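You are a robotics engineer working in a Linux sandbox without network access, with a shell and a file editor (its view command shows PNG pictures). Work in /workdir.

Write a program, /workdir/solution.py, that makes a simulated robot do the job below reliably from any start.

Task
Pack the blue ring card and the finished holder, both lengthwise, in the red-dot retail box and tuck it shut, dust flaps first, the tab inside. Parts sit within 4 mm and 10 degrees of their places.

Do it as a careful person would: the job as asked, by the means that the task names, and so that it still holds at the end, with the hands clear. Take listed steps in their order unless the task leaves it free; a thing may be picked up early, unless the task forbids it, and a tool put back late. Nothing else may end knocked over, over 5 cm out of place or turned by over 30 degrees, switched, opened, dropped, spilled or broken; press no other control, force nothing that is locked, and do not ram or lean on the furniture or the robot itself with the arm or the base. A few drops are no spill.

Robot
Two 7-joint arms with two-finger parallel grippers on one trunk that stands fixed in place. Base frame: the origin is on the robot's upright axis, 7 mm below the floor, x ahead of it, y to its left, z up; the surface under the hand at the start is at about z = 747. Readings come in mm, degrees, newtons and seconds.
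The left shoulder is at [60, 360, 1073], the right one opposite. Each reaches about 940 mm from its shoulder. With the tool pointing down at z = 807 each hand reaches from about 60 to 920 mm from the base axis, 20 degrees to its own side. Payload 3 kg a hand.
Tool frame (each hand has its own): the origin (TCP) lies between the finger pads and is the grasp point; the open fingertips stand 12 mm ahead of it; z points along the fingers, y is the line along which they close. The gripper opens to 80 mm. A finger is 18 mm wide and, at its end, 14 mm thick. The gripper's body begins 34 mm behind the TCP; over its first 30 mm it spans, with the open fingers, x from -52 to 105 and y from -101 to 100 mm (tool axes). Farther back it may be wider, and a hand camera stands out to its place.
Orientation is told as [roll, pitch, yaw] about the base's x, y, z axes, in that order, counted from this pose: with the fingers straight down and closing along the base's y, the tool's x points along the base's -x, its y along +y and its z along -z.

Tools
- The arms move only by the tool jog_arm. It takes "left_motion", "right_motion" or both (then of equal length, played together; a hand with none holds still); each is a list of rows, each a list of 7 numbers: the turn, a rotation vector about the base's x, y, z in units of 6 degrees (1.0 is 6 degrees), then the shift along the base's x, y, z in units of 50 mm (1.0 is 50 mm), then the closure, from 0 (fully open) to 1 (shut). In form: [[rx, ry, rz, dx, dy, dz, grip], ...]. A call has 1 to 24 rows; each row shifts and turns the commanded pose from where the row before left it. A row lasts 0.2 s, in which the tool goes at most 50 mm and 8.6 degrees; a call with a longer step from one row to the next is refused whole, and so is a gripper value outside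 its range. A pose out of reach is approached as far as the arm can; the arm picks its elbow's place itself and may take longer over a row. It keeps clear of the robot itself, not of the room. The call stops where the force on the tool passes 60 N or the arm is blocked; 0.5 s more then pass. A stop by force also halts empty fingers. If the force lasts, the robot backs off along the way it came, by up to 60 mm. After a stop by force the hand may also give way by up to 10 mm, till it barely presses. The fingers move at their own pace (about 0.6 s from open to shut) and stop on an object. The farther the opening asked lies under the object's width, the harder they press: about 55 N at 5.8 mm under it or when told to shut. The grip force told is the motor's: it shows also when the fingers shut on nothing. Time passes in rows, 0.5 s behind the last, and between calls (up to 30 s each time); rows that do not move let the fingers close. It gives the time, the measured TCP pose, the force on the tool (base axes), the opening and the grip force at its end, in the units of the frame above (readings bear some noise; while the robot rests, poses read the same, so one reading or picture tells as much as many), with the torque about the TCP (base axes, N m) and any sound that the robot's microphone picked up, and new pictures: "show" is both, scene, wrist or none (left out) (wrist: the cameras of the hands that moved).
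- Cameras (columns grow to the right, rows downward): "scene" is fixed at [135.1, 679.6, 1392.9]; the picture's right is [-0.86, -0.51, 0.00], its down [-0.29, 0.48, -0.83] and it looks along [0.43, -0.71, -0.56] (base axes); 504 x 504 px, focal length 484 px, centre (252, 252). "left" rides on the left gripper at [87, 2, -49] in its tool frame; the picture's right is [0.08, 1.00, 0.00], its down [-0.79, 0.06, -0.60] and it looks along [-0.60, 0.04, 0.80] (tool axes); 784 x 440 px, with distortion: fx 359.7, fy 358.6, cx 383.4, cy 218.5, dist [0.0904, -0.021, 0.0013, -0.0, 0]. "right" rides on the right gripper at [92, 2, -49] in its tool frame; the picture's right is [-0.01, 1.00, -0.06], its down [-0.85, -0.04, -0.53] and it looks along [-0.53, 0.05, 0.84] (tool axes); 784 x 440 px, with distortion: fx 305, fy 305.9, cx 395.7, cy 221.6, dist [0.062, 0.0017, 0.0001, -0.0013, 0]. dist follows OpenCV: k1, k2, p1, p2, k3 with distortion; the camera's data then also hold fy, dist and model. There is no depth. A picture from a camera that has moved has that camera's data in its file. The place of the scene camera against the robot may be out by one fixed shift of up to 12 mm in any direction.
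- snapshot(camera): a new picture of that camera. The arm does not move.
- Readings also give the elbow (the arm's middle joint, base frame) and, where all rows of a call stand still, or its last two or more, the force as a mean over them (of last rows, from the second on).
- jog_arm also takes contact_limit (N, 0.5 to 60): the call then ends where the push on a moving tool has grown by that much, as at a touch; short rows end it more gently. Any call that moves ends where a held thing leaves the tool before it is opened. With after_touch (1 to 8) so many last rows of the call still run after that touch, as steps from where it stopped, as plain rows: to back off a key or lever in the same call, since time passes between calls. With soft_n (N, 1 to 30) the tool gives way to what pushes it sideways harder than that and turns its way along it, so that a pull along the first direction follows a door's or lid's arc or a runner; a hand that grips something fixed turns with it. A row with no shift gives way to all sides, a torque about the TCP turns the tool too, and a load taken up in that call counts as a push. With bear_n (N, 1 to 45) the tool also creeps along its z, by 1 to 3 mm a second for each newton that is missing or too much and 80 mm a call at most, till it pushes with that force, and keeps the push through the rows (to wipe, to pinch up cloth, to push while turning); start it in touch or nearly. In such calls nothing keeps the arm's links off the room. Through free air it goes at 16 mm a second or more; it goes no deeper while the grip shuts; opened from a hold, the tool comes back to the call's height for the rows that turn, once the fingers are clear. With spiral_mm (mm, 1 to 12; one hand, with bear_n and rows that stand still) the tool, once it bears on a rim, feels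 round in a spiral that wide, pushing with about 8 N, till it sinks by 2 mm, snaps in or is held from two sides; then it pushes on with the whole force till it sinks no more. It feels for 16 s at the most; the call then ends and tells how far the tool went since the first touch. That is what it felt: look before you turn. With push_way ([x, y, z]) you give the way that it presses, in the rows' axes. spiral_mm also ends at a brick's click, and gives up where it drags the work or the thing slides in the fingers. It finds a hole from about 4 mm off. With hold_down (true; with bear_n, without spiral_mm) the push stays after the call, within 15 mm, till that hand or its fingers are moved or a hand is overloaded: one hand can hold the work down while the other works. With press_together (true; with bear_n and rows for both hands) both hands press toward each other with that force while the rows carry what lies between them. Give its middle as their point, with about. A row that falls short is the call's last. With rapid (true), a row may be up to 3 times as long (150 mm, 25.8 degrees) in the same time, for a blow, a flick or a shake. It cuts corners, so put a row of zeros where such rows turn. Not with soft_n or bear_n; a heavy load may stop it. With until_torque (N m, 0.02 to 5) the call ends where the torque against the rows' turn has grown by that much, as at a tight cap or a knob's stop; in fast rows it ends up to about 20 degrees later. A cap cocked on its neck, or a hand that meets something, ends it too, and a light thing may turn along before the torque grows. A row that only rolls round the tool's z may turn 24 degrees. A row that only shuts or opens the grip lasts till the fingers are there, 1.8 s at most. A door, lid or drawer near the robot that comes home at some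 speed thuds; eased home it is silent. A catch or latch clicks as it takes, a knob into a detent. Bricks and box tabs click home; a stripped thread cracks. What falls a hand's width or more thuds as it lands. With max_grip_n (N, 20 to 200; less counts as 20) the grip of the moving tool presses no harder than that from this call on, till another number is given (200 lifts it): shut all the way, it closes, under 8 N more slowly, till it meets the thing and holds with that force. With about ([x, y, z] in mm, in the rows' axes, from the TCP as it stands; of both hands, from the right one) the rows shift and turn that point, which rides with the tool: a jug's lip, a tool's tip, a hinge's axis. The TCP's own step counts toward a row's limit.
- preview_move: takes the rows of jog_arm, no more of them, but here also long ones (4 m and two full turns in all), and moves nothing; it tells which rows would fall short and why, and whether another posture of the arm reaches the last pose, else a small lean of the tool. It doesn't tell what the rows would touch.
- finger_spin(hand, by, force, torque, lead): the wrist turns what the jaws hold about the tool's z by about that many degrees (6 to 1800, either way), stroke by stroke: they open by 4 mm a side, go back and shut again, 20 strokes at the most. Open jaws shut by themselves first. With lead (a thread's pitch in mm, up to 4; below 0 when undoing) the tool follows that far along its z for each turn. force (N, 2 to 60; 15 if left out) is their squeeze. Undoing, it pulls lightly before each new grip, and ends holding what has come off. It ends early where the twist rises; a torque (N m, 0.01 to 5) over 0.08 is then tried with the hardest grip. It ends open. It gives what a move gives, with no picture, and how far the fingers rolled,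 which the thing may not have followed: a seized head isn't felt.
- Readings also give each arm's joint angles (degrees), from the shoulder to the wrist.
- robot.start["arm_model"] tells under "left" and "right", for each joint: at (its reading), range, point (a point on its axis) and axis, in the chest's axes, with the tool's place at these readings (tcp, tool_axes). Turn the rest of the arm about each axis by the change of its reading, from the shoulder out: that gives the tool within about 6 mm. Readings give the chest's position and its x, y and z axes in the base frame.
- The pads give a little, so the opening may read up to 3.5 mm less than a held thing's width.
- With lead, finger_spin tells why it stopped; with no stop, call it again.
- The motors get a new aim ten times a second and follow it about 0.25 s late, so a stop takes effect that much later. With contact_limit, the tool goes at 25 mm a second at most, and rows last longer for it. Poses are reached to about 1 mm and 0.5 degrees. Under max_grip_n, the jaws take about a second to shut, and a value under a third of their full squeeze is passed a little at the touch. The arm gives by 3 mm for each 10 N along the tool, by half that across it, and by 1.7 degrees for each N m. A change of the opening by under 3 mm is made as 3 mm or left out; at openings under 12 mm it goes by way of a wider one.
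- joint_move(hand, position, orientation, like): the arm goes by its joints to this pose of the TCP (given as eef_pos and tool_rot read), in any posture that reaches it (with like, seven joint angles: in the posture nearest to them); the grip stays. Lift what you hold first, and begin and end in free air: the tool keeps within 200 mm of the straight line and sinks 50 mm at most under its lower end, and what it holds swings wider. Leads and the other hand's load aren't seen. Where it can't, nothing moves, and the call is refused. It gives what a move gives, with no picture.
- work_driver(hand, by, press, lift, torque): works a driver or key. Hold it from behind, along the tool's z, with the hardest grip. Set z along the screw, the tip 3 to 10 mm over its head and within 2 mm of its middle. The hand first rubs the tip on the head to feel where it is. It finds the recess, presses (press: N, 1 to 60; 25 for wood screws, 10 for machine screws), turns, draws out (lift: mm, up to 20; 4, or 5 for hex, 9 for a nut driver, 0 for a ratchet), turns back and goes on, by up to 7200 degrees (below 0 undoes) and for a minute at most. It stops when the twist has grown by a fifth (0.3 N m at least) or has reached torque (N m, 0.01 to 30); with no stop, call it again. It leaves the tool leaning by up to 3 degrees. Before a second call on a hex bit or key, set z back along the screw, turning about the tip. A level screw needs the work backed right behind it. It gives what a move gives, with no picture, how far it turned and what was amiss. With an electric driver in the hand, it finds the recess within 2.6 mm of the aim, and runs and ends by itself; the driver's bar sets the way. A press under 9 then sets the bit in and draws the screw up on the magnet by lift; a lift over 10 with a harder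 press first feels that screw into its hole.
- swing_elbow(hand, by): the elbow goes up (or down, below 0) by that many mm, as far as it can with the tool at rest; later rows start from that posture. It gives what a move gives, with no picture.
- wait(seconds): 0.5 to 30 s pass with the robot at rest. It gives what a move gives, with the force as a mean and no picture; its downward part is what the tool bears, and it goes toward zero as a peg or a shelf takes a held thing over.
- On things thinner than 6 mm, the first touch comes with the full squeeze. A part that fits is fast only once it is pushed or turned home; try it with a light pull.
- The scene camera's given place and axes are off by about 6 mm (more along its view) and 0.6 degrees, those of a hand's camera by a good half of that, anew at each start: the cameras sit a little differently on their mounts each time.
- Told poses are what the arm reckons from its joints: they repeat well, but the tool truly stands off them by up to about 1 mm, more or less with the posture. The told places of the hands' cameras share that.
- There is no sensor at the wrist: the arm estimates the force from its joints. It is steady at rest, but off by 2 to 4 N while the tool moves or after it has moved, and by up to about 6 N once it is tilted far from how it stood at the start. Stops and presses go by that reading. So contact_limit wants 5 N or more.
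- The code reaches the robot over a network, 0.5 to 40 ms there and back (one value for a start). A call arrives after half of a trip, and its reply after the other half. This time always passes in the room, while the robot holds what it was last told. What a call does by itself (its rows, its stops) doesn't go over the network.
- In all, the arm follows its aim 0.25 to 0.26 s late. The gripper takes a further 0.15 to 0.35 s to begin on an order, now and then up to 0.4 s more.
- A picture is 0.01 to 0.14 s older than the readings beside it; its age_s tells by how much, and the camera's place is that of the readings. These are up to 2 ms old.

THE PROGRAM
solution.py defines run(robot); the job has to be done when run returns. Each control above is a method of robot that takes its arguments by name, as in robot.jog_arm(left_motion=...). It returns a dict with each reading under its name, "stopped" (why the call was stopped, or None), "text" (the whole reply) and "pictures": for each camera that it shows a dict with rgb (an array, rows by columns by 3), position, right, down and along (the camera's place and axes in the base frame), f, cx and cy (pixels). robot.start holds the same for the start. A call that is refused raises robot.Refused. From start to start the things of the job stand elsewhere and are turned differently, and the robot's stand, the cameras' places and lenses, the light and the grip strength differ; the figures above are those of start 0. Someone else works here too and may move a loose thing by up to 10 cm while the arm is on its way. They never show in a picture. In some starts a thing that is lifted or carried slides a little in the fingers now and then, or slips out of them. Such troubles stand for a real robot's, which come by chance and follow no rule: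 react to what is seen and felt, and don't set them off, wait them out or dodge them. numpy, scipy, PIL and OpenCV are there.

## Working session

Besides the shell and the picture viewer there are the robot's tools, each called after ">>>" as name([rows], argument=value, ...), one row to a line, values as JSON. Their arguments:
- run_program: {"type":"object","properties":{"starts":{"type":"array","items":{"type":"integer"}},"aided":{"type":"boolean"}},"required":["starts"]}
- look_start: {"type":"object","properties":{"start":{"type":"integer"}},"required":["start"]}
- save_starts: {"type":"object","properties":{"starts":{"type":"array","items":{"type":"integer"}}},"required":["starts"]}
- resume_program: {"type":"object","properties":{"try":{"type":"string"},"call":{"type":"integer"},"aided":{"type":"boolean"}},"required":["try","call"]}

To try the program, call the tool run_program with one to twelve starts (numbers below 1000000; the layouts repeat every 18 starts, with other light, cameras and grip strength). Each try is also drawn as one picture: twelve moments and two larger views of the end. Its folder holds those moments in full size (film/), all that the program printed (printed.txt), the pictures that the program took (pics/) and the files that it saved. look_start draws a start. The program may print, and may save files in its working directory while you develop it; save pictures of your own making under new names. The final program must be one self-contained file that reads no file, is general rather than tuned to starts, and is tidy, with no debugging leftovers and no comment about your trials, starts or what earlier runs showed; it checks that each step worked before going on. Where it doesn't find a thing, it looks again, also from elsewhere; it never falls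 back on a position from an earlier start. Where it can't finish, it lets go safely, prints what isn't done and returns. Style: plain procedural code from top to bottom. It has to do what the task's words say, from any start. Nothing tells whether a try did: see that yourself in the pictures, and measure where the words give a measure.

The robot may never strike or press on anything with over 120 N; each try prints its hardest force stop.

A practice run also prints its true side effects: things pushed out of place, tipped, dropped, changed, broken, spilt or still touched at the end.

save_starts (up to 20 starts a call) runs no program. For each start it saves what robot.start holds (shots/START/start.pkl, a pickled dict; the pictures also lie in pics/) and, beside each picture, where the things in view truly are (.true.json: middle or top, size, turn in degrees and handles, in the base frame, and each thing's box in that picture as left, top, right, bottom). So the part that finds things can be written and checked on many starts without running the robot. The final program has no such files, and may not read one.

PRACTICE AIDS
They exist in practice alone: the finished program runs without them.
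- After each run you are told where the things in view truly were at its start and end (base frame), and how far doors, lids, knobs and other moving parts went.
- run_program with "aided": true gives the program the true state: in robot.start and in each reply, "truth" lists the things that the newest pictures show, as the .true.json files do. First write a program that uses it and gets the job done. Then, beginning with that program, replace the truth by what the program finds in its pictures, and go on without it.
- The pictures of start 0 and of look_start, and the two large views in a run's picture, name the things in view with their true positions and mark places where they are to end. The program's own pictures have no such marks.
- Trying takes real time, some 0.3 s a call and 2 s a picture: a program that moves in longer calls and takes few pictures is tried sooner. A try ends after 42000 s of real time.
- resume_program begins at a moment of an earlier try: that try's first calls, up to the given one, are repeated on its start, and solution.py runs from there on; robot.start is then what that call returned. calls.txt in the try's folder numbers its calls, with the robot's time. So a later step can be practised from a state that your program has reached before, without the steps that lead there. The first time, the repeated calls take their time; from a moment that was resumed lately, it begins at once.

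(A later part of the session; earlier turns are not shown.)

```bash
cd /workdir; cat dev/wrap.py dev/build.sh dev/sum.sh dev/land.py; ls; ls tries | tail -30
```

```text
# ===================== practice wrapper: logging only =====================
import pickle, sys, time
np.set_printoptions(precision=1,suppress=True,linewidth=200)
_S=dict(T={},views=[],calls=0)
def _log(*a):
    with open('log.txt','a') as f: print(*a,file=f)
def _truth(r):
    t=r.get('truth')
    if isinstance(t,dict): t=t.get('things',t)
    if t: _S['T'].update({x['name']:x for x in t})
def _tbox():
    T=_S['T']; b=T['red-dot retail box']; l=T['red-dot retail box lid']; ax=l['axis']; s=T['packing pallet']['size'][0]/620
    A=turn(Z,0.5*(np.degrees(np.arctan2(-ax[0],ax[1]))+b['yaw']+90))
    return Frame(0.5*(np.array(b['centre'])+[0,0,62.5*s]+np.array(l['pivot'])-s*A@[11.8,0,0.5]),A,s)
def _state():
    T=_S['T']
    try: f=_tbox()
    except KeyError: return ''
    b=T['red-dot retail box']; out=f"box t{b['tilt']}"
    for n in('ring card','finished holder'):
        if n in T:
            d=(np.array(T[n]['centre'])-b['centre'])@f.axes; t=T[n]
            out+=f" | {n.split()[1]} {d[0]:.1f},{d[1]:.1f},{d[2]:.0f} t{t['tilt']} y{(t['yaw']-b['yaw']+180)%360-180:.0f} h{t['foot_top_z'][1]-t['foot_top_z'][0]-(100 if 'card' in n else 56)*f.scale:.0f}"
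    g=lambda n:T.get('red-dot retail box '+n,{}).get('now',-1)
    return out+f" | L{g('left dust flap'):.0f} R{g('right dust flap'):.0f} lid {g('lid'):.0f} tab {g('tuck tab'):.0f}"
def _stack(): 
    f=sys._getframe(2); n=[]
    while f and f.f_code.co_name!='_run0':
        if f.f_code.co_name[0] not in '_<' and f.f_code.co_name not in('look','photograph','run','look_across','move','travel','settle','run_path'): n.append(f.f_code.co_name)
        f=f.f_back
    return n or ["run"]
class _Robot:
    def __init__(s,r): s.r=r; s.start=r.start; s.Refused=r.Refused; _truth(r.start)
    def jog_arm(s,**k):
        r=s.r.jog_arm(**k); _truth(r); _S['calls']+=1; h='left' if 'left_motion' in k else 'right'; _S['r']=r
        with open('trace.txt','a') as f: print(_S['calls'],r['t'],(_stack()+['run'])[0],h[0],np.array(r[h+'_eef_pos']),np.array(r[h+'_tool_rot']),r[h+'_finger_gap'],np.array(r[h+'_contact_force']),_state(),r.get('heard',''),r['stopped'] or '',file=f)
        if 'out of reach' in r['text']: _log('REACH',_S['calls'],_stack()[:2],[v for a,v in r.items() if 'reach' in a])
        if r['stopped']: _log('STOPPED',_S['calls'],r['stopped'])
        return {a:b for a,b in r.items() if a!='truth'}
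    def snapshot(s,camera):
        r=s.r.snapshot(camera=camera); _truth(r); _S['calls']+=1; c=dict(r['pictures'][camera]); rgb=c.pop('rgb')
        _stack()[0]!='calibrate' and _S['views'].append(dict(tag=_stack()[0],call=_S['calls'],hand=camera,cam=c,rgb=rgb,truth=dict(_S['T']),**{k:v for k,v in _S['r'].items() if k.endswith(('eef_pos','tool_rot','finger_gap'))}))
        return r
_fit=fit
def fit(views,model,guess,*a,**k):
    t=time.process_time(); f,q=_fit(views,model,guess,*a,**k); n=_stack(); e=''
    name=[a for a,b in globals().items() if b is model and a.isupper()]
    try:
        b=_tbox(); r=relative(b,f)
        if n[0]!='mount_by_fingers': e=f"{r.origin} {Rotation.from_matrix(r.axes).as_euler('xyz',degrees=True)} s{100*(f.scale/b.scale-1):.1f}"
    except KeyError: pass
    _log(' ',_S['calls'],'<'.join(n[:2]),*name,f'{q:.2f}',e or f"{f.origin} {Rotation.from_matrix(f.axes).as_euler('xyz',degrees=True)} {f.scale:.3f}",f'{time.process_time()-t:.1f}s')
    return f,q
def _wrap(n):
    g=globals()[n]
    def _w(*a,**k):
        if isinstance(a[0],SimpleNamespace): _S['rig']=a[0]
        r=g(*a,**k); _log(_S['calls'],n,r if isinstance(r,(bool,np.bool_)) else np.round(r,1) if isinstance(r,(float,np.ndarray)) else '-' if r is None else '',_state()); return r
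    globals()[n]=_w
for _n in('calibrate','bend_lid_back','pick','measure_held','lower_into_box','card_in_box','holder_in_box','stand_card_up','fold_flap','steady_box','press_lid','release_box','stand_lid_up','lid_angle','let_go'): _wrap(_n)
_run0=run
def _vary(robot): pass
def run(robot):
    _vary(robot)
    try: _run0(_Robot(robot))
    finally:
        for v in _S['views']: v['mount']=tuple(_S['rig'].mount.get(v['hand']) or HERE) if 'rig' in _S else tuple(HERE)
        pickle.dump(_S['views'],open('views.pkl','wb'))
#!/bin/bash
# build.sh [clean]
cd /workdir; cat src/[a-z]_*.py > solution.py; [ "$1" = clean ] || cat dev/wrap.py >> solution.py; python -c "import runpy; runpy.run_path('solution.py')"; wc -l solution.py
#!/bin/bash
# sum.sh run-prefix : key lines of each log
for d in /workdir/runs/$1_*; do echo "== ${d##*/}"; grep -E "^[0-9]+ (stand_card_up|lid_angle|let_go)|STOPPED|REACH" $d/log.txt | sed -E 's/ y-?1(79|80) / /; s/ \| holder -?[0-9]{2,3}\.[0-9],[^|]*//' | cut -c1-150; done
import sys,glob,re
exec(open('/workdir/dev/lab.py').read()); np.set_printoptions(precision=1)
for d in sorted(sum([glob.glob('/workdir/runs/'+a+'_*') for a in sys.argv[1:]],[])):
    L=open(d+'/trace.txt').read().split('\n'); out=d[-11:].replace('start','')
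    for h,n in(('r','card'),('l','holder')):
        R=[l for l in L if f' lower_into_box {h} ' in l]
        g=lambda l:re.sub(r' y-?\d+','',re.search(n+r' ([^|]*)',l).group(1))
        if len(R)>3: out+=f" {n[0]}: {g(R[-3])}> {g(R[-1])}> {g(L[-2])}|"
    print(out)
dev
pics
runs
shots
solution.py
src
start0ls: cannot access 'tries': No such file or directory
```

```bash
cd /workdir && python dev/land.py 031 && cat dev/lab.py && cat dev/ed.py
```

```text
031_12 c: 7.0,-0.3,46 t0 h0 > 7.0,-1.3,-10 t0 h0 > 7.0,-1.3,-10 t0 h0 | h: 0.1,2.0,56 t90 h12 > 0.0,1.0,-34 t91 h9 > 0.0,1.0,-34 t91 h9 |
031_13 c: 5.9,-1.3,44 t0 h1 > -0.1,-1.0,-10 t9 h-0 > 0.0,0.0,-10 t10 h-0 | h: -1.1,-1.9,56 t90 h12 > -3.1,-1.8,-33 t100 h8 > -3.1,-1.8,-33 t100 h8 |
031_14 c: 7.1,0.4,46 t0 h-1 > 7.1,0.4,-9 t0 h0 > 8.1,0.3,-9 t0 h0 | h: 0.2,2.0,59 t91 h5 > 0.4,5.0,-34 t91 h8 > 0.4,5.0,-34 t91 h8 |
031_15 c: 6.0,0.1,41 t0 h-0 > 5.0,-0.9,-9 t3 h-0 > 0.0,-1.0,-9 t10 h-1 | h: -3.0,0.9,55 t90 h12 > -3.0,0.9,-31 t91 h7 > -5.0,0.9,-31 t96 h7 |
031_16 c: 7.0,0.7,46 t0 h0 > 7.0,0.7,-9 t0 h0 > -1.0,0.1,-9 t9 h-1 | h: 1.1,2.0,56 t90 h14 > 0.0,0.0,-32 t90 h8 > -3.0,0.2,-32 t99 h8 |
031_17 c: 5.9,-1.6,45 t0 h1 > 6.9,-1.7,-9 t0 h1 > 7.0,-0.8,-9 t0 h1 | h: -0.9,1.1,56 t90 h12 > -0.9,1.1,-32 t91 h8 > 0.1,1.0,-32 t91 h8 |
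031_18 c: 7.0,0.0,47 t0 h1 > 7.0,-1.0,-9 t0 h1 > 7.0,-1.0,-9 t0 h1 | h: -0.0,1.0,58 t90 h14 > -4.0,1.0,-33 t98 h8 > -4.0,1.0,-33 t98 h8 |
031_19 c: 7.2,-1.3,45 t0 h-0 > 6.2,-1.4,-9 t0 h-0 > 7.1,-0.4,-9 t0 h-0 | h: 1.1,-0.9,54 t90 h18 > 1.2,-1.9,-32 t90 h8 > 2.1,-0.8,-32 t90 h8 |
031_20 c: 6.0,0.2,46 t0 h0 > 6.0,0.2,-9 t0 h0 > 6.0,-0.8,-9 t0 h0 | h: -1.0,1.0,59 t90 h12 > -1.0,1.0,-34 t91 h8 > -1.0,-0.0,-34 t91 h8 |
031_21 c: 7.0,-1.3,45 t0 h1 > 7.0,-1.3,-9 t0 h-1 > 7.0,-0.3,-9 t0 h-1 | h: 0.1,2.0,56 t90 h12 > 0.1,2.0,-32 t91 h7 > 0.1,3.0,-32 t91 h7 |
031_22 c: 7.0,0.6,46 t0 h1 > 7.0,0.6,-9 t0 h0 > 8.0,0.7,-9 t0 h0 | h: 0.8,2.1,59 t90 h12 > -0.1,1.0,-34 t91 h8 > -0.1,1.0,-34 t91 h8 |
031_25 c: 6.0,0.2,45 t0 h0 > 7.0,0.2,-9 t0 h-1 > 8.0,0.3,-9 t0 h-1 | h: 1.0,1.0,56 t90 h12 > -4.0,0.9,-32 t100 h7 > -4.0,0.9,-32 t100 h7 |
import glob,pickle,sys,time
for _f in sorted(glob.glob('/workdir/src/[a-z]_*.py')): exec(open(_f).read())
np.set_printoptions(precision=2,suppress=True,linewidth=170)
def load(d): return pickle.load(open(d+'/views.pkl','rb'))
def toolf(v,h=None):
    h=h or v['hand']; return Frame(np.array(v[h+'_eef_pos']),Rotation.from_euler('xyz',v[h+'_tool_rot'],degrees=True).as_matrix()@TOOL_DOWN,1.0)
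def mk(v,mount=np.zeros(3),blank=True):
    t=toolf(v); w=make_view(dict(v['cam'],rgb=v['rgb'])); w=carried(t,carried(Frame(*mount),relative(t,w))) if isinstance(mount,tuple) else w._replace(origin=w.origin+t.axes@mount)
    if blank: blank_fingers(w,t,v[v['hand']+'_finger_gap'])
    return w
def overlay(view,items,centre=None,half=None,N=(520,400)):
    im=np.clip(view.rgb/2.2,0,1)**0.8*255
    P=np.vstack([f.origin+np.array(m)[:,:2].reshape(-1,3)@f.axes.T*f.scale for m,f in items]); uv=np.clip(project(view,P),0,[784,440])
    c=(uv.min(0)+uv.max(0))/2; k=-max(((uv.max(0)-uv.min(0))+30)/N)
    M=np.array([[k,0,c[0]-k*N[0]/2],[0,k,c[1]-k*N[1]/2]])
    im=cv2.warpAffine(im.astype(np.uint8),M,N,flags=cv2.INTER_CUBIC|cv2.WARP_INVERSE_MAP)
    for m,f in items:
        m=np.array(m,float); con=contrasts(view,m,f.origin[None],f.axes[None]*f.scale,1)[0]
        q=(project(view,f.origin+m[:,:2]@f.axes.T*f.scale)-M[:,2])/k
        for (a,b),c in zip(q,con):
            a,b=a+.2*(b-a),b+.2*(a-b)
            if np.isfinite(c): cv2.line(im,tuple((a*16).astype(int).tolist()),tuple((b*16).astype(int).tolist()),(255,255,0) if c>0.025 else (255,0,0),1,cv2.LINE_AA,4)
    return im
def sheet(T,cols):
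    T=list(T)
    while len(T)%cols: T.append(T[0]*0)
    cv2.imwrite('/tmp/m.png',np.vstack([np.hstack(T[i:i+cols]) for i in range(0,len(T),cols)])[:,:,::-1])
RUNS=sorted(glob.glob('/workdir/runs/010_*')+glob.glob('/workdir/runs/016_*'))
try: MF=pickle.load(open('/workdir/dev/mounts_f.pkl','rb'))
except Exception: MF={}
def tbox(v,s=None):
    T=v['truth']; b=T['red-dot retail box']; l=T['red-dot retail box lid']; ax=l['axis']; s=T['packing pallet']['size'][0]/620
    yaw=0.5*(np.degrees(np.arctan2(-ax[0],ax[1]))+b['yaw']+90); A=turn(Z,yaw)
    o=0.5*(np.array(b['centre'])+[0,0,62.5*s]+np.array(l['pivot'])-s*A@[11.8,0,0.5])
    return Frame(o,A,s)
def views(d,L,tag,h=None): 
    V=[v for v in L if v['tag']==tag and h in(None,v['hand'])]; return V,[mk(v,MF[d,v['hand']][:3]) for v in V]
def diff(t,f): return np.r_[within(t,f.origin),Rotation.from_matrix(t.axes.T@f.axes).as_rotvec(degrees=True),100*(f.scale/t.scale-1)]
def tholder(v):
    T=v['truth']; t=T['finished holder']; s=T['packing pallet']['size'][0]/620; th=np.degrees((t['foot_top_z'][1]-t['foot_top_z'][0]-56*s)/(146*s))
    return Frame(np.array(t['centre']),turn(Z,t['yaw']+90)@turn(X,-th),s)
def tcard(v):
    T=v['truth']; t=T['ring card']; s=T['packing pallet']['size'][0]/620
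    return Frame(np.array(t['centre'])+[0,0,50*s],turn(Z,t['yaw']-90),s)
def ortho(w,f,a,b,ra,rb,k,off=(0,0,0)):
    A,B=np.meshgrid(np.arange(ra[0],ra[1],1/k),np.arange(rb[1],rb[0],-1/k)); P=f.origin+f.scale*(A[...,None]*a+B[...,None]*b+off)@f.axes.T
    im=(np.clip(np.nan_to_num(sample(w.rgb,project(w,P)))/2.2,0,1)**0.8*255).astype(np.uint8)
    for x in range(int(np.ceil(ra[0]/10))*10,ra[1],10): u=int((x-ra[0])*k); cv2.line(im,(u,0),(u,8),(255,255,0)); cv2.putText(im,str(x),(u-8,20),0,0.33,(255,255,0))
    for y in range(int(np.ceil(rb[0]/10))*10,rb[1],10): u=int((rb[1]-y)*k); cv2.line(im,(0,u),(8,u),(255,255,0)); cv2.putText(im,str(y),(10,u+4),0,0.33,(255,255,0))
    return im
def sub(f,a,b):
    f='/workdir/src/'+f+'.py'; s=open(f).read(); assert s.count(a)==1,(f,a,s.count(a)); open(f,'w').write(s.replace(a,b))
def fn(f,name,new):
    """replace a whole function"""
    import re
    f='/workdir/src/'+f+'.py'; s=open(f).read(); m=re.search(r'^def '+name+r'\(.*?(?=^\S|\Z)',s[:],re.S|re.M) 
    i=s.index('def '+name+'('); m=re.search(r'^\S',s[i+4:].split('\n',1)[1],re.M); j=i+4+len(s[i+4:].split('\n',1)[0])+1+m.start() if m else len(s)
    open(f,'w').write(s[:i]+(new.strip('\n')+'\n\n\n' if new else '')+s[j:])
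```

```bash
cd /workdir && python dev/land.py 026 025 && ls runs | tail -5 && ls runs/031_start18 runs/031_start18/film && cat shots/0/pics/*scene*.true.json | head -120
```

```text
025_30 c: 3.0,-0.1,46 t5 h1 > 0.0,1.0,-10 t9 h-1 > 6.1,2.8,-10 t0 h0 | h: -0.0,-1.0,56 t90 h14 > -4.1,-1.9,-34 t96 h9 > -2.0,-0.9,-34 t91 h9 |
025_31 c: 2.0,-0.1,45 t5 h-0 > -1.0,0.1,-10 t9 h-0 > 6.0,0.7,-9 t0 h1 | h: -1.1,-1.9,55 t90 h11 > -1.3,-4.9,-33 t91 h8 > -1.2,-3.9,-33 t91 h8 |
025_32 h: -0.2,-2.0,58 t90 h12 > -1.3,-2.9,-34 t91 h8 > -0.3,-3.0,-34 t91 h8 |
025_35 c: 1.1,0.9,45 t5 h1 > -1.9,1.2,-9 t9 h-0 > 6.3,2.3,-9 t0 h1 | h: -0.1,-1.0,56 t90 h13 > -1.1,-0.9,-32 t91 h8 > 0.0,0.0,-32 t91 h8 |
/026_0 c: 7.0,0.0,47 t0 h1 > 8.0,0.0,-9 t0 h1 > 8.0,-0.0,-9 t0 h1 | h: 0.0,1.0,57 t90 h12 > 0.0,0.0,-33 t91 h8 > 0.0,0.0,-33 t91 h8 |
/026_1 c: 7.2,-2.4,46 t0 h-0 > 6.2,-2.5,-9 t0 h-0 > 7.1,-1.4,-9 t0 h-0 | h: -0.1,1.0,55 t90 h11 > 0.1,-1.0,-32 t91 h8 > 0.1,-1.0,-32 t91 h8 |
026_10 c: 7.0,-0.4,47 t0 h-0 > 7.0,-0.4,-10 t0 h-0 > 7.0,-0.4,-10 t0 h-0 | h: 1.0,0.9,56 t90 h11 > 1.0,-0.1,-33 t91 h8 > 1.0,-0.1,-33 t91 h8 |
026_11 c: 6.0,-1.0,46 t0 h-0 > 6.0,-1.0,-9 t0 h-0 > 7.0,-1.1,-9 t0 h-0 | h: 1.0,1.0,56 t90 h13 > 0.0,0.0,-32 t91 h7 > 0.0,0.0,-32 t91 h7 |
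/026_2 c: 7.0,-0.8,47 t0 h0 > 8.0,-0.7,-9 t0 h0 > 8.0,-0.7,-9 t0 h0 | h: -0.0,1.0,58 t90 h12 > -0.8,-7.0,-34 t91 h8 > -0.8,-7.0,-34 t91 h8 |
/026_3 c: 7.9,-1.4,46 t0 h0 > 7.0,-0.3,-9 t0 h-1 > 7.0,-0.4,-9 t0 h-1 | h: 1.0,1.0,55 t90 h13 > 0.0,1.0,-32 t91 h7 > 0.1,1.0,-32 t91 h7 |
/026_4 c: 6.0,0.5,46 t0 h0 > 5.8,2.5,-9 t0 h0 > 6.8,2.6,-9 t0 h0 | h: -1.2,1.9,58 t89 h13 > -1.0,-0.1,-34 t91 h8 > 0.0,0.0,-34 t91 h8 |
/026_5 c: 6.0,-1.0,46 t0 h2 > 6.0,-2.0,-9 t0 h-0 > 5.0,-2.1,-9 t0 h-0 | h: 0.0,1.0,68 t90 h8 > 0.0,0.0,-32 t91 h7 > -1.0,0.0,-32 t91 h7 |
/026_6 c: 7.0,-0.5,45 t0 h0 > 7.1,0.5,-9 t0 h0 > 8.0,0.5,-9 t0 h0 | h: 1.1,0.9,56 t90 h12 > -0.1,-1.0,-33 t91 h8 > 1.0,-0.1,-33 t91 h8 |
/026_7 c: 6.0,0.2,45 t0 h0 > 6.0,0.2,-9 t0 h-1 > 7.0,0.1,-9 t0 h-1 | h: -1.0,1.0,56 t90 h12 > -1.0,1.0,-32 t91 h7 > -1.0,1.0,-32 t90 h7 |
/026_8 c: 8.2,-1.2,46 t0 h0 > 8.2,-1.2,-9 t0 h0 > 9.1,-1.2,-9 t0 h0 | h: 0.8,2.1,58 t90 h12 > 0.9,1.1,-33 t91 h7 > 1.7,3.2,-33 t90 h7 |
/026_9 c: 7.0,0.0,45 t0 h1 > 6.0,0.0,-9 t1 h-0 > 7.0,1.0,-9 t0 h-0 | h: -1.0,2.0,57 t90 h11 > -1.0,2.0,-32 t91 h7 > -2.0,3.0,-32 t91 h7 |
031_start19
031_start20
031_start21
031_start22
031_start25
runs/031_start18:
calls.txt
film
film.png
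log.txt
pics
printed.txt
solution.py
trace.txt
views.pkl

runs/031_start18/film:
00_0s.png
01_24s.png
02_45s.png
03_67s.png
04_91s.png
05_114s.png
06_144s.png
07_173s.png
08_217s.png
09_272s.png
10_319s.png
11_385s.png
{"time_s": 0.0, "things": [{"name": "ring card", "centre": [456.0, -157.0, 808.0], "size": [154.0, 5.0, 98.0], "yaw": 90.0, "tilt": 0, "foot_top_z": [758.0, 857.0], "box": [311, 211, 345, 273]}, {"name": "finished holder", "centre": [442.0, 237.0, 784.0], "size": [144.0, 55.0, 6.0], "yaw": -142.0, "tilt": 91, "foot_top_z": [752.0, 815.0], "box": [190, 358, 279, 389]}, {"name": "red-dot retail box right dust flap", "centre": [554.0, -35.0, 890.0], "handles": [[552.0, -37.0, 897.0]], "moves": "turns", "axis": [1.0, 0.01, 0.0], "pivot": [554.0, -35.0, 881.0], "now": 92.0, "shut_open": [0.0, 90.0], "box": [257, 220, 265, 230]}, {"name": "red-dot retail box left dust flap", "centre": [553.0, 126.0, 890.0], "handles": [[551.0, 127.0, 897.0]], "moves": "turns", "axis": [-1.0, -0.01, 0.0], "pivot": [553.0, 126.0, 881.0], "now": 92.0, "shut_open": [0.0, 90.0], "box": [211, 261, 219, 271]}, {"name": "red-dot retail box tuck tab", "centre": [567.0, 45.0, 910.0], "handles": [[567.0, 45.0, 913.0]], "moves": "turns", "axis": [0.01, -1.0, 0.0], "pivot": [568.0, 45.0, 904.0], "now": 20.0, "shut_open": [90.0, 22.0], "box": [209, 214, 255, 256]}, {"name": "red-dot retail box lid", "centre": [567.0, 45.0, 893.0], "handles": [[568.0, 45.0, 900.0]], "moves": "turns", "axis": [-0.01, 1.0, 0.0], "pivot": [565.0, 45.0, 882.0], "now": 100.0, "shut_open": [0.0, 110.0], "box": [208, 217, 257, 268]}, {"name": "red-dot retail box", "centre": [553.0, 45.0, 820.0], "size": [162.0, 25.0, 123.0], "yaw": -90.0, "tilt": 0, "foot_top_z": [758.0, 881.0], "box": [210, 228, 267, 309]}, {"name":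 "packing pallet", "centre": [514.0, 45.0, 772.0], "size": [610.0, 315.0, 51.0], "yaw": -90.0, "tilt": 0, "foot_top_z": [747.0, 798.0], "box": [86, 219, 384, 468]}, {"name": "blue-sealed box", "centre": [771.0, 473.0, 814.0], "size": [165.0, 25.0, 126.0], "yaw": -139.0, "tilt": 0, "foot_top_z": [751.0, 877.0], "box": [0, 334, 38, 391]}, {"name": "red-sealed box", "centre": [731.0, 515.0, 814.0], "size": [165.0, 25.0, 126.0], "yaw": -139.0, "tilt": 0, "foot_top_z": [751.0, 877.0], "box": [0, 362, 33, 423]}, {"name": "orange-sealed box", "centre": [807.0, 428.0, 814.0], "size": [165.0, 25.0, 126.0], "yaw": -139.0, "tilt": 0, "foot_top_z": [751.0, 877.0], "box": [0, 309, 45, 364]}, {"name": "green-sealed box", "centre": [694.0, 560.0, 814.0], "size": [165.0, 25.0, 126.0], "yaw": -139.0, "tilt": 0, "foot_top_z": [751.0, 877.0], "box": [0, 400, 23, 459]}]}
```

View /workdir/runs/031_start18/film.png

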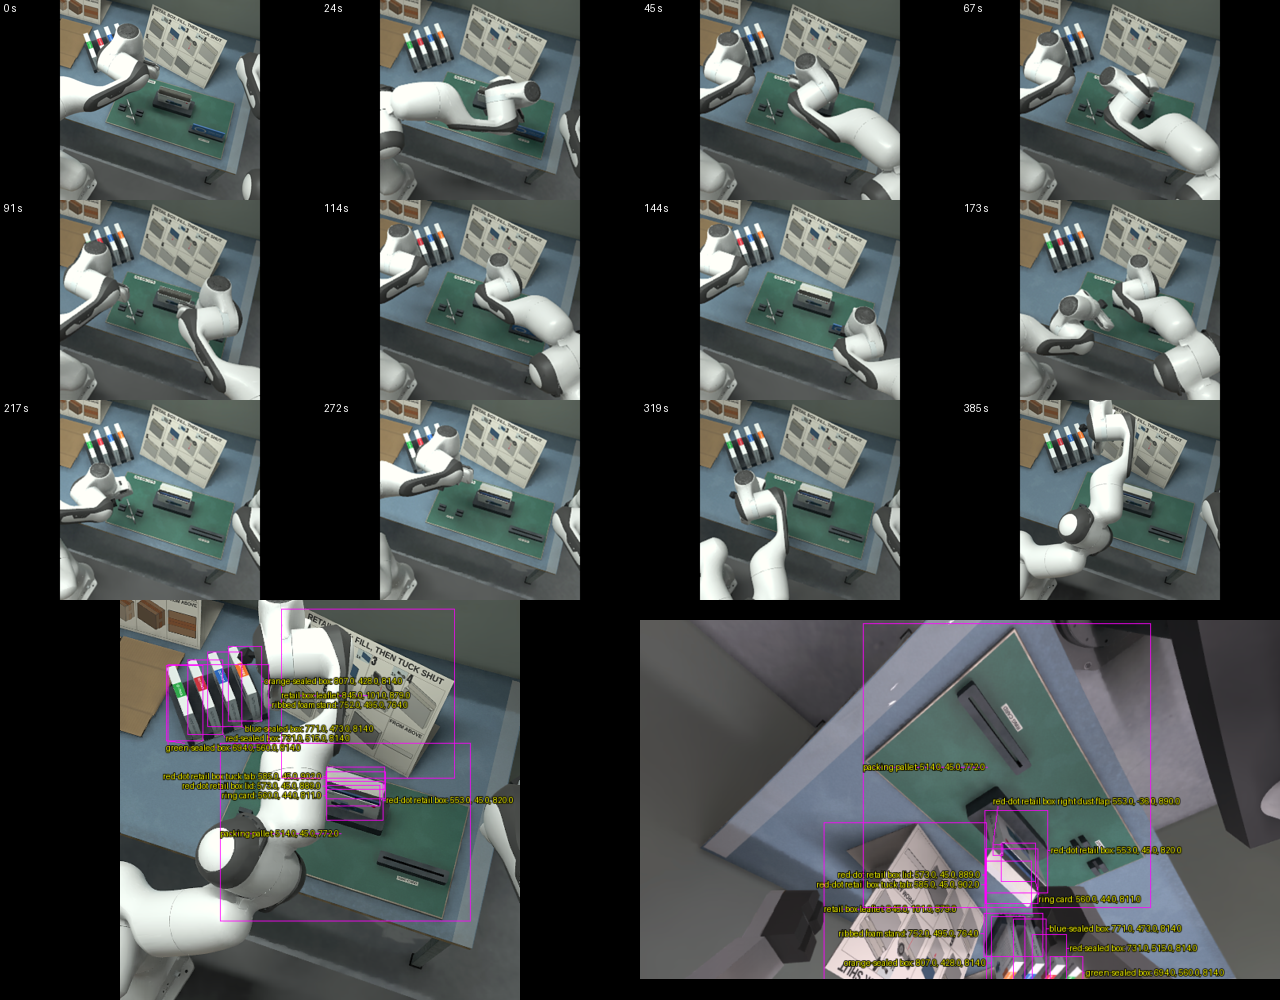

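```bash
cd /workdir && for s in 13 15 18 25; do echo == $s; grep -E "lower_into_box" runs/031_start$s/trace.txt | tail -22 | cut -c1-220 | awk 'NR>3' | sed -E 's/lower_into_box //' | tail -14; done
```

```text
== 13
142 174.8 r [603.1  36.6 894.1] [ 0.1  0.1 93.1] 4.1 [-1.  -0.1  2. ] box t0 | card 4.9,-1.3,45 t0 y-180 h1 | holder -115.8,203.2,-35 t91 y-86 h8 | L92 R92 lid 139 tab 11  
143 175.8 r [604.   37.4 893.9] [ 0.1  0.1 93.1] 4.1 [-1.6  0.1  1.8] box t0 | card 5.9,-1.3,44 t0 y-180 h1 | holder -115.8,203.2,-35 t91 y-86 h8 | L92 R92 lid 139 tab 11  
144 178.1 r [604.1  37.5 893.9] [-0.2 -0.1 93.1] 12.2 [-1.2 -0.2  1.7] box t0 | card -0.1,-1.0,-10 t9 y-180 h-0 | holder -115.8,203.2,-35 t91 y-86 h8 | L92 R92 lid 137 tab 11  
145 179.4 r [603.7  37.2 938.8] [-0.2 -0.1 93.1] 12.2 [-1.1  0.1 -0.8] box t0 | card -0.1,-1.0,-10 t9 y-180 h-0 | holder -115.8,203.2,-35 t91 y-86 h8 | L92 R92 lid 137 tab 11  
192 238.3 l [436.3 232.4 836.5] [   0.     0.1 -171.8] 4.9 [ 0.6  0.2 -0.2] box t0 | card -0.1,-1.0,-10 t9 y-180 h-0 | holder -115.7,204.2,5 t90 y-85 h7 | L92 R92 lid 137 tab 11  
193 242.4 l [598.5   8.4 958.1] [  0.2  -1.1 -87.1] 4.9 [ 1.  -1.1  1.1] box t0 | card -0.1,-1.0,-10 t9 y-180 h-0 | holder -0.8,4.0,126 t90 y0 h10 | L92 R92 lid 137 tab 11  
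212 272.8 l [599.6   4.  903.9] [  0.1  -3.5 -87.1] 4.9 [-0.7 -0.4  0.2] box t3 | card 8.0,-0.4,-9 t3 y-180 h1 | holder -3.0,-0.8,71 t90 y0 h12 | L91 R91 lid 137 tab 12  
213 273.9 l [601.2   4.5 889. ] [  0.   -3.5 -87.1] 4.9 [-1.2  0.4  1.8] box t3 | card 8.0,-0.4,-9 t3 y-180 h1 | holder -1.0,0.1,56 t90 y0 h12 | L91 R91 lid 137 tab 12  
214 274.9 l [600.6   2.7 889.1] [  0.   -3.5 -87.1] 4.9 [0.  0.8 2.2] box t3 | card 8.0,-0.4,-9 t3 y-180 h1 | holder -1.1,-1.9,56 t90 y0 h12 | L91 R91 lid 137 tab 12  
215 277.2 l [600.5   2.7 889. ] [  0.4  -3.2 -87.1] 12.7 [0.6 0.4 0.1] box t0 | card 0.0,0.0,-10 t10 y-180 h-0 | holder -3.1,-1.8,-33 t100 y0 h8 | L91 R91 lid 136 tab 12  
216 278.5 l [600.    2.5 933.5] [  0.4  -3.2 -87.1] 12.7 [-0.8  1.1 -1.1] box t0 | card 0.0,0.0,-10 t10 y-180 h-0 | holder -3.1,-1.8,-33 t100 y0 h8 | L91 R91 lid 136 tab 12  
== 15
142 177.0 r [472.   44.  905.1] [ 0.1  0.  89.1] 3.7 [-0.6 -0.2  0.2] box t0 | card 6.0,0.1,42 t0 y-180 h-0 | holder -92.5,187.3,-32 t90 y0 h-0 | L92 R92 lid 139 tab 11  
143 178.0 r [472.1  44.  903.9] [ 0.2  0.  88.6] 3.7 [ 0.6 -0.4  0.5] box t0 | card 6.0,0.1,41 t0 y-180 h-0 | holder -92.5,187.3,-32 t90 y0 h-0 | L92 R92 lid 139 tab 11  
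144 180.1 r [472.4  43.  903.6] [-0.2  0.4 88.6] 12.7 [ 1.7 -0.8  0.4] box t0 | card 5.0,-0.9,-9 t3 y179 h-0 | holder -92.5,187.3,-32 t90 y0 h-0 | L92 R92 lid 138 tab 11  
145 181.4 r [472.   43.4 948.6] [-0.2  0.3 88.6] 12.7 [ 0.7 -0.5 -0.3] box t0 | card 5.0,-0.9,-9 t3 y179 h-0 | holder -92.5,187.3,-32 t90 y0 h-0 | L92 R92 lid 138 tab 11  
191 238.3 l [376.  195.4 846.8] [ -0.1   0.  -90.7] 4.7 [-1.7 -0.9 -0.2] box t0 | card 7.0,-0.9,-9 t0 y-180 h-0 | holder -92.5,186.3,8 t90 y0 h-0 | L92 R92 lid 138 tab 11  
192 241.6 l [463.2  10.6 967.1] [  0.1  -4.4 -91. ] 4.7 [-1.7  1.   2.6] box t0 | card 7.0,-0.9,-9 t0 y-180 h-0 | holder -2.0,-1.0,122 t90 y0 h20 | L92 R92 lid 138 tab 11  
196 248.5 l [461.   11.  912.7] [ -0.2  -0.5 -91. ] 4.7 [-0.3  0.2  2.1] box t0 | card 7.0,-0.9,-9 t0 y-180 h-0 | holder -4.0,1.9,70 t90 y0 h12 | L92 R92 lid 138 tab 11  
197 249.7 l [462.7  10.5 897.9] [ -0.2  -0.4 -91. ] 4.7 [-1.7 -0.6  2.4] box t0 | card 7.0,-0.9,-9 t0 y-180 h-0 | holder -3.0,0.9,55 t90 y0 h12 | L92 R92 lid 138 tab 11  
198 250.6 l [462.6  10.5 897.9] [ -0.2  -0.4 -91. ] 4.7 [-0.9 -0.6  2.2] box t0 | card 7.0,-0.9,-9 t0 y-180 h-0 | holder -3.0,0.9,55 t90 y0 h12 | L92 R92 lid 138 tab 11  
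199 252.8 l [462.6  10.6 898. ] [ -0.2  -0.4 -91.5] 12.7 [-1.  -0.3  2.3] box t0 | card 7.0,-0.9,-9 t0 y-180 h-0 | holder -3.0,0.9,-31 t91 y0 h7 | L92 R92 lid 138 tab 11  
200 254.1 l [462.6  10.8 943.2] [ -0.2  -0.5 -91.5] 12.7 [-1.7 -0.8 -0.8] box t0 | card 7.0,-0.9,-9 t0 y-180 h-0 | holder -3.0,0.9,-31 t91 y0 h7 | L92 R92 lid 138 tab 11  
== 18
142 171.8 r [561.   45.  912.5] [ 0.4 -0.4 89.5] 4.0 [-0.6  0.3 -0.2] box t0 | card 8.0,-1.0,47 t0 y-180 h1 | holder -112.0,191.4,-36 t91 y-52 h8 | L92 R92 lid 140 tab 11  
143 172.7 r [559.7  45.7 912.5] [-0.2 -0.1 89.6] 4.0 [-0.6 -0.2 -0.6] box t0 | card 7.0,0.0,47 t0 y-180 h1 | holder -112.0,191.4,-36 t91 y-52 h8 | L92 R92 lid 140 tab 11  
144 174.8 r [559.7  45.7 912.5] [-0.2 -0.1 89.6] 12.0 [-0.7 -0.3 -0.4] box t0 | card 7.0,-1.0,-9 t0 y-180 h1 | holder -112.0,191.4,-36 t91 y-52 h8 | L92 R92 lid 140 tab 11  
145 176.1 r [559.3  45.6 956.4] [-0.2 -0.1 89.5] 12.0 [-0.4  0.  -0.5] box t0 | card 7.0,-1.0,-9 t0 y-180 h1 | holder -112.0,191.4,-36 t91 y-52 h8 | L92 R92 lid 139 tab 11  
191 233.0 l [413.8 213.3 850.3] [   0.     0.1 -141. ] 5.0 [-0.2 -0.3 -1.3] box t0 | card 7.0,-1.0,-9 t0 y-180 h1 | holder -112.0,191.4,4 t90 y-51 h8 | L92 R92 lid 139 tab 11  
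192 236.7 l [551.    9.8 974.8] [  0.   -1.7 -90.3] 5.0 [-0.2  0.1 -1.2] box t0 | card 7.0,-1.0,-9 t0 y-180 h1 | holder -2.0,-0.0,127 t90 y0 h13 | L92 R92 lid 139 tab 11  
196 243.6 l [551.1  10.9 920.9] [  0.2  -2.2 -90.4] 5.0 [ 0.8  0.2 -0.7] box t0 | card 7.0,-1.0,-9 t0 y-180 h1 | holder -2.0,1.0,73 t90 y0 h13 | L92 R92 lid 139 tab 11  
197 244.7 l [553.2  11.1 905.5] [  0.1  -2.2 -90.3] 5.0 [ 0.2  0.4 -0.9] box t0 | card 7.0,-1.0,-9 t0 y-180 h1 | holder -0.0,2.0,58 t90 y0 h14 | L92 R92 lid 139 tab 11  
198 245.7 l [553.1  11.1 905.6] [  0.1  -2.2 -90.4] 5.0 [ 0.3  0.4 -0.9] box t0 | card 7.0,-1.0,-9 t0 y-180 h1 | holder -0.0,1.0,58 t90 y0 h14 | L92 R92 lid 139 tab 11  
199 248.0 l [553.   10.8 905.7] [ -0.1  -2.3 -90.4] 13.0 [ 0.6  0.1 -1. ] box t0 | card 7.0,-1.0,-9 t0 y-180 h1 | holder -4.0,1.0,-33 t98 y-1 h8 | L92 R92 lid 139 tab 11  
200 249.3 l [553.   11.4 950.8] [ -0.1  -2.3 -90.4] 13.0 [ 0.4 -0.1 -0.4] box t0 | card 7.0,-1.0,-9 t0 y-180 h1 | holder -4.0,1.0,-33 t98 y-1 h8 | L92 R92 lid 139 tab 11  
== 25
142 175.9 r [545.6  -0.3 893.8] [ 0.2  0.2 88.3] 4.0 [ 0.2  1.3 -1.5] box t0 | card 6.0,-0.8,45 t0 y-180 h0 | holder -95.2,189.0,-33 t90 y1 h0 | L92 R92 lid 139 tab 11  
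143 176.8 r [544.5  -0.  893.7] [-0.2 -0.1 88.7] 4.0 [-0.1  0.8 -0.5] box t0 | card 6.0,0.2,45 t0 y-179 h0 | holder -95.2,189.0,-33 t90 y1 h0 | L92 R92 lid 139 tab 11  
144 179.0 r [545.5  -0.3 893.7] [-0.2 -0.1 88.7] 13.0 [-0.3  0.7  0.2] box t0 | card 7.0,0.2,-9 t0 y-179 h-1 | holder -95.2,189.0,-33 t90 y1 h0 | L92 R92 lid 139 tab 11  
145 180.3 r [544.9  -0.7 938.8] [-0.2 -0.1 88.7] 13.0 [-0.4  0.8 -1.4] box t0 | card 7.0,0.2,-9 t0 y-179 h-1 | holder -95.2,189.0,-33 t90 y1 h0 | L92 R92 lid 139 tab 11  
191 237.3 l [449.8 155.2 835.9] [ -0.1  -0.3 -91.8] 4.7 [-0.5 -1.  -0.5] box t0 | card 7.0,0.2,-9 t0 y-179 h-1 | holder -95.2,189.0,8 t89 y0 h0 | L92 R92 lid 139 tab 11  
192 240.6 l [536.8 -33.8 956.6] [  0.2  -4.8 -91.8] 4.7 [-0.4 -0.7  1.7] box t0 | card 7.0,0.2,-9 t0 y-179 h-1 | holder -1.0,1.0,126 t90 y0 h11 | L92 R92 lid 139 tab 11  
196 247.1 l [537.2 -33.2 902.5] [  0.   -5.6 -91.8] 4.7 [ 0.5 -0.5  2. ] box t0 | card 7.0,0.2,-9 t0 y-179 h-1 | holder -1.0,1.0,71 t90 y0 h12 | L92 R92 lid 139 tab 11  
197 248.2 l [538.8 -33.9 887.8] [  0.   -5.5 -91.8] 4.7 [-1.5 -0.3  1.8] box t0 | card 7.0,0.2,-9 t0 y-179 h-1 | holder 1.0,0.0,57 t90 y0 h12 | L92 R92 lid 139 tab 11  
198 249.2 l [538.8 -32.8 888. ] [  0.1  -5.5 -91.8] 4.7 [-1.3 -0.9  1.3] box t0 | card 7.0,0.2,-9 t0 y-179 h-1 | holder 1.0,1.0,56 t90 y0 h12 | L92 R92 lid 139 tab 11  
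199 251.3 l [538.9 -32.1 887.8] [  0.1  -5.5 -91.8] 12.8 [-0.4 -1.5  1. ] box t0 | card 8.0,0.3,-9 t0 y-179 h-1 | holder -4.0,0.9,-32 t100 y1 h7 | L92 R92 lid 138 tab 12 thud 
200 252.6 l [538.7 -32.  932.6] [  0.1  -5.5 -91.8] 12.8 [-0.5 -0.5 -0.3] box t0 | card 8.0,0.3,-9 t0 y-179 h-1 | holder -4.0,0.9,-32 t100 y1 h7 | L92 R92 lid 138 tab 12  
```

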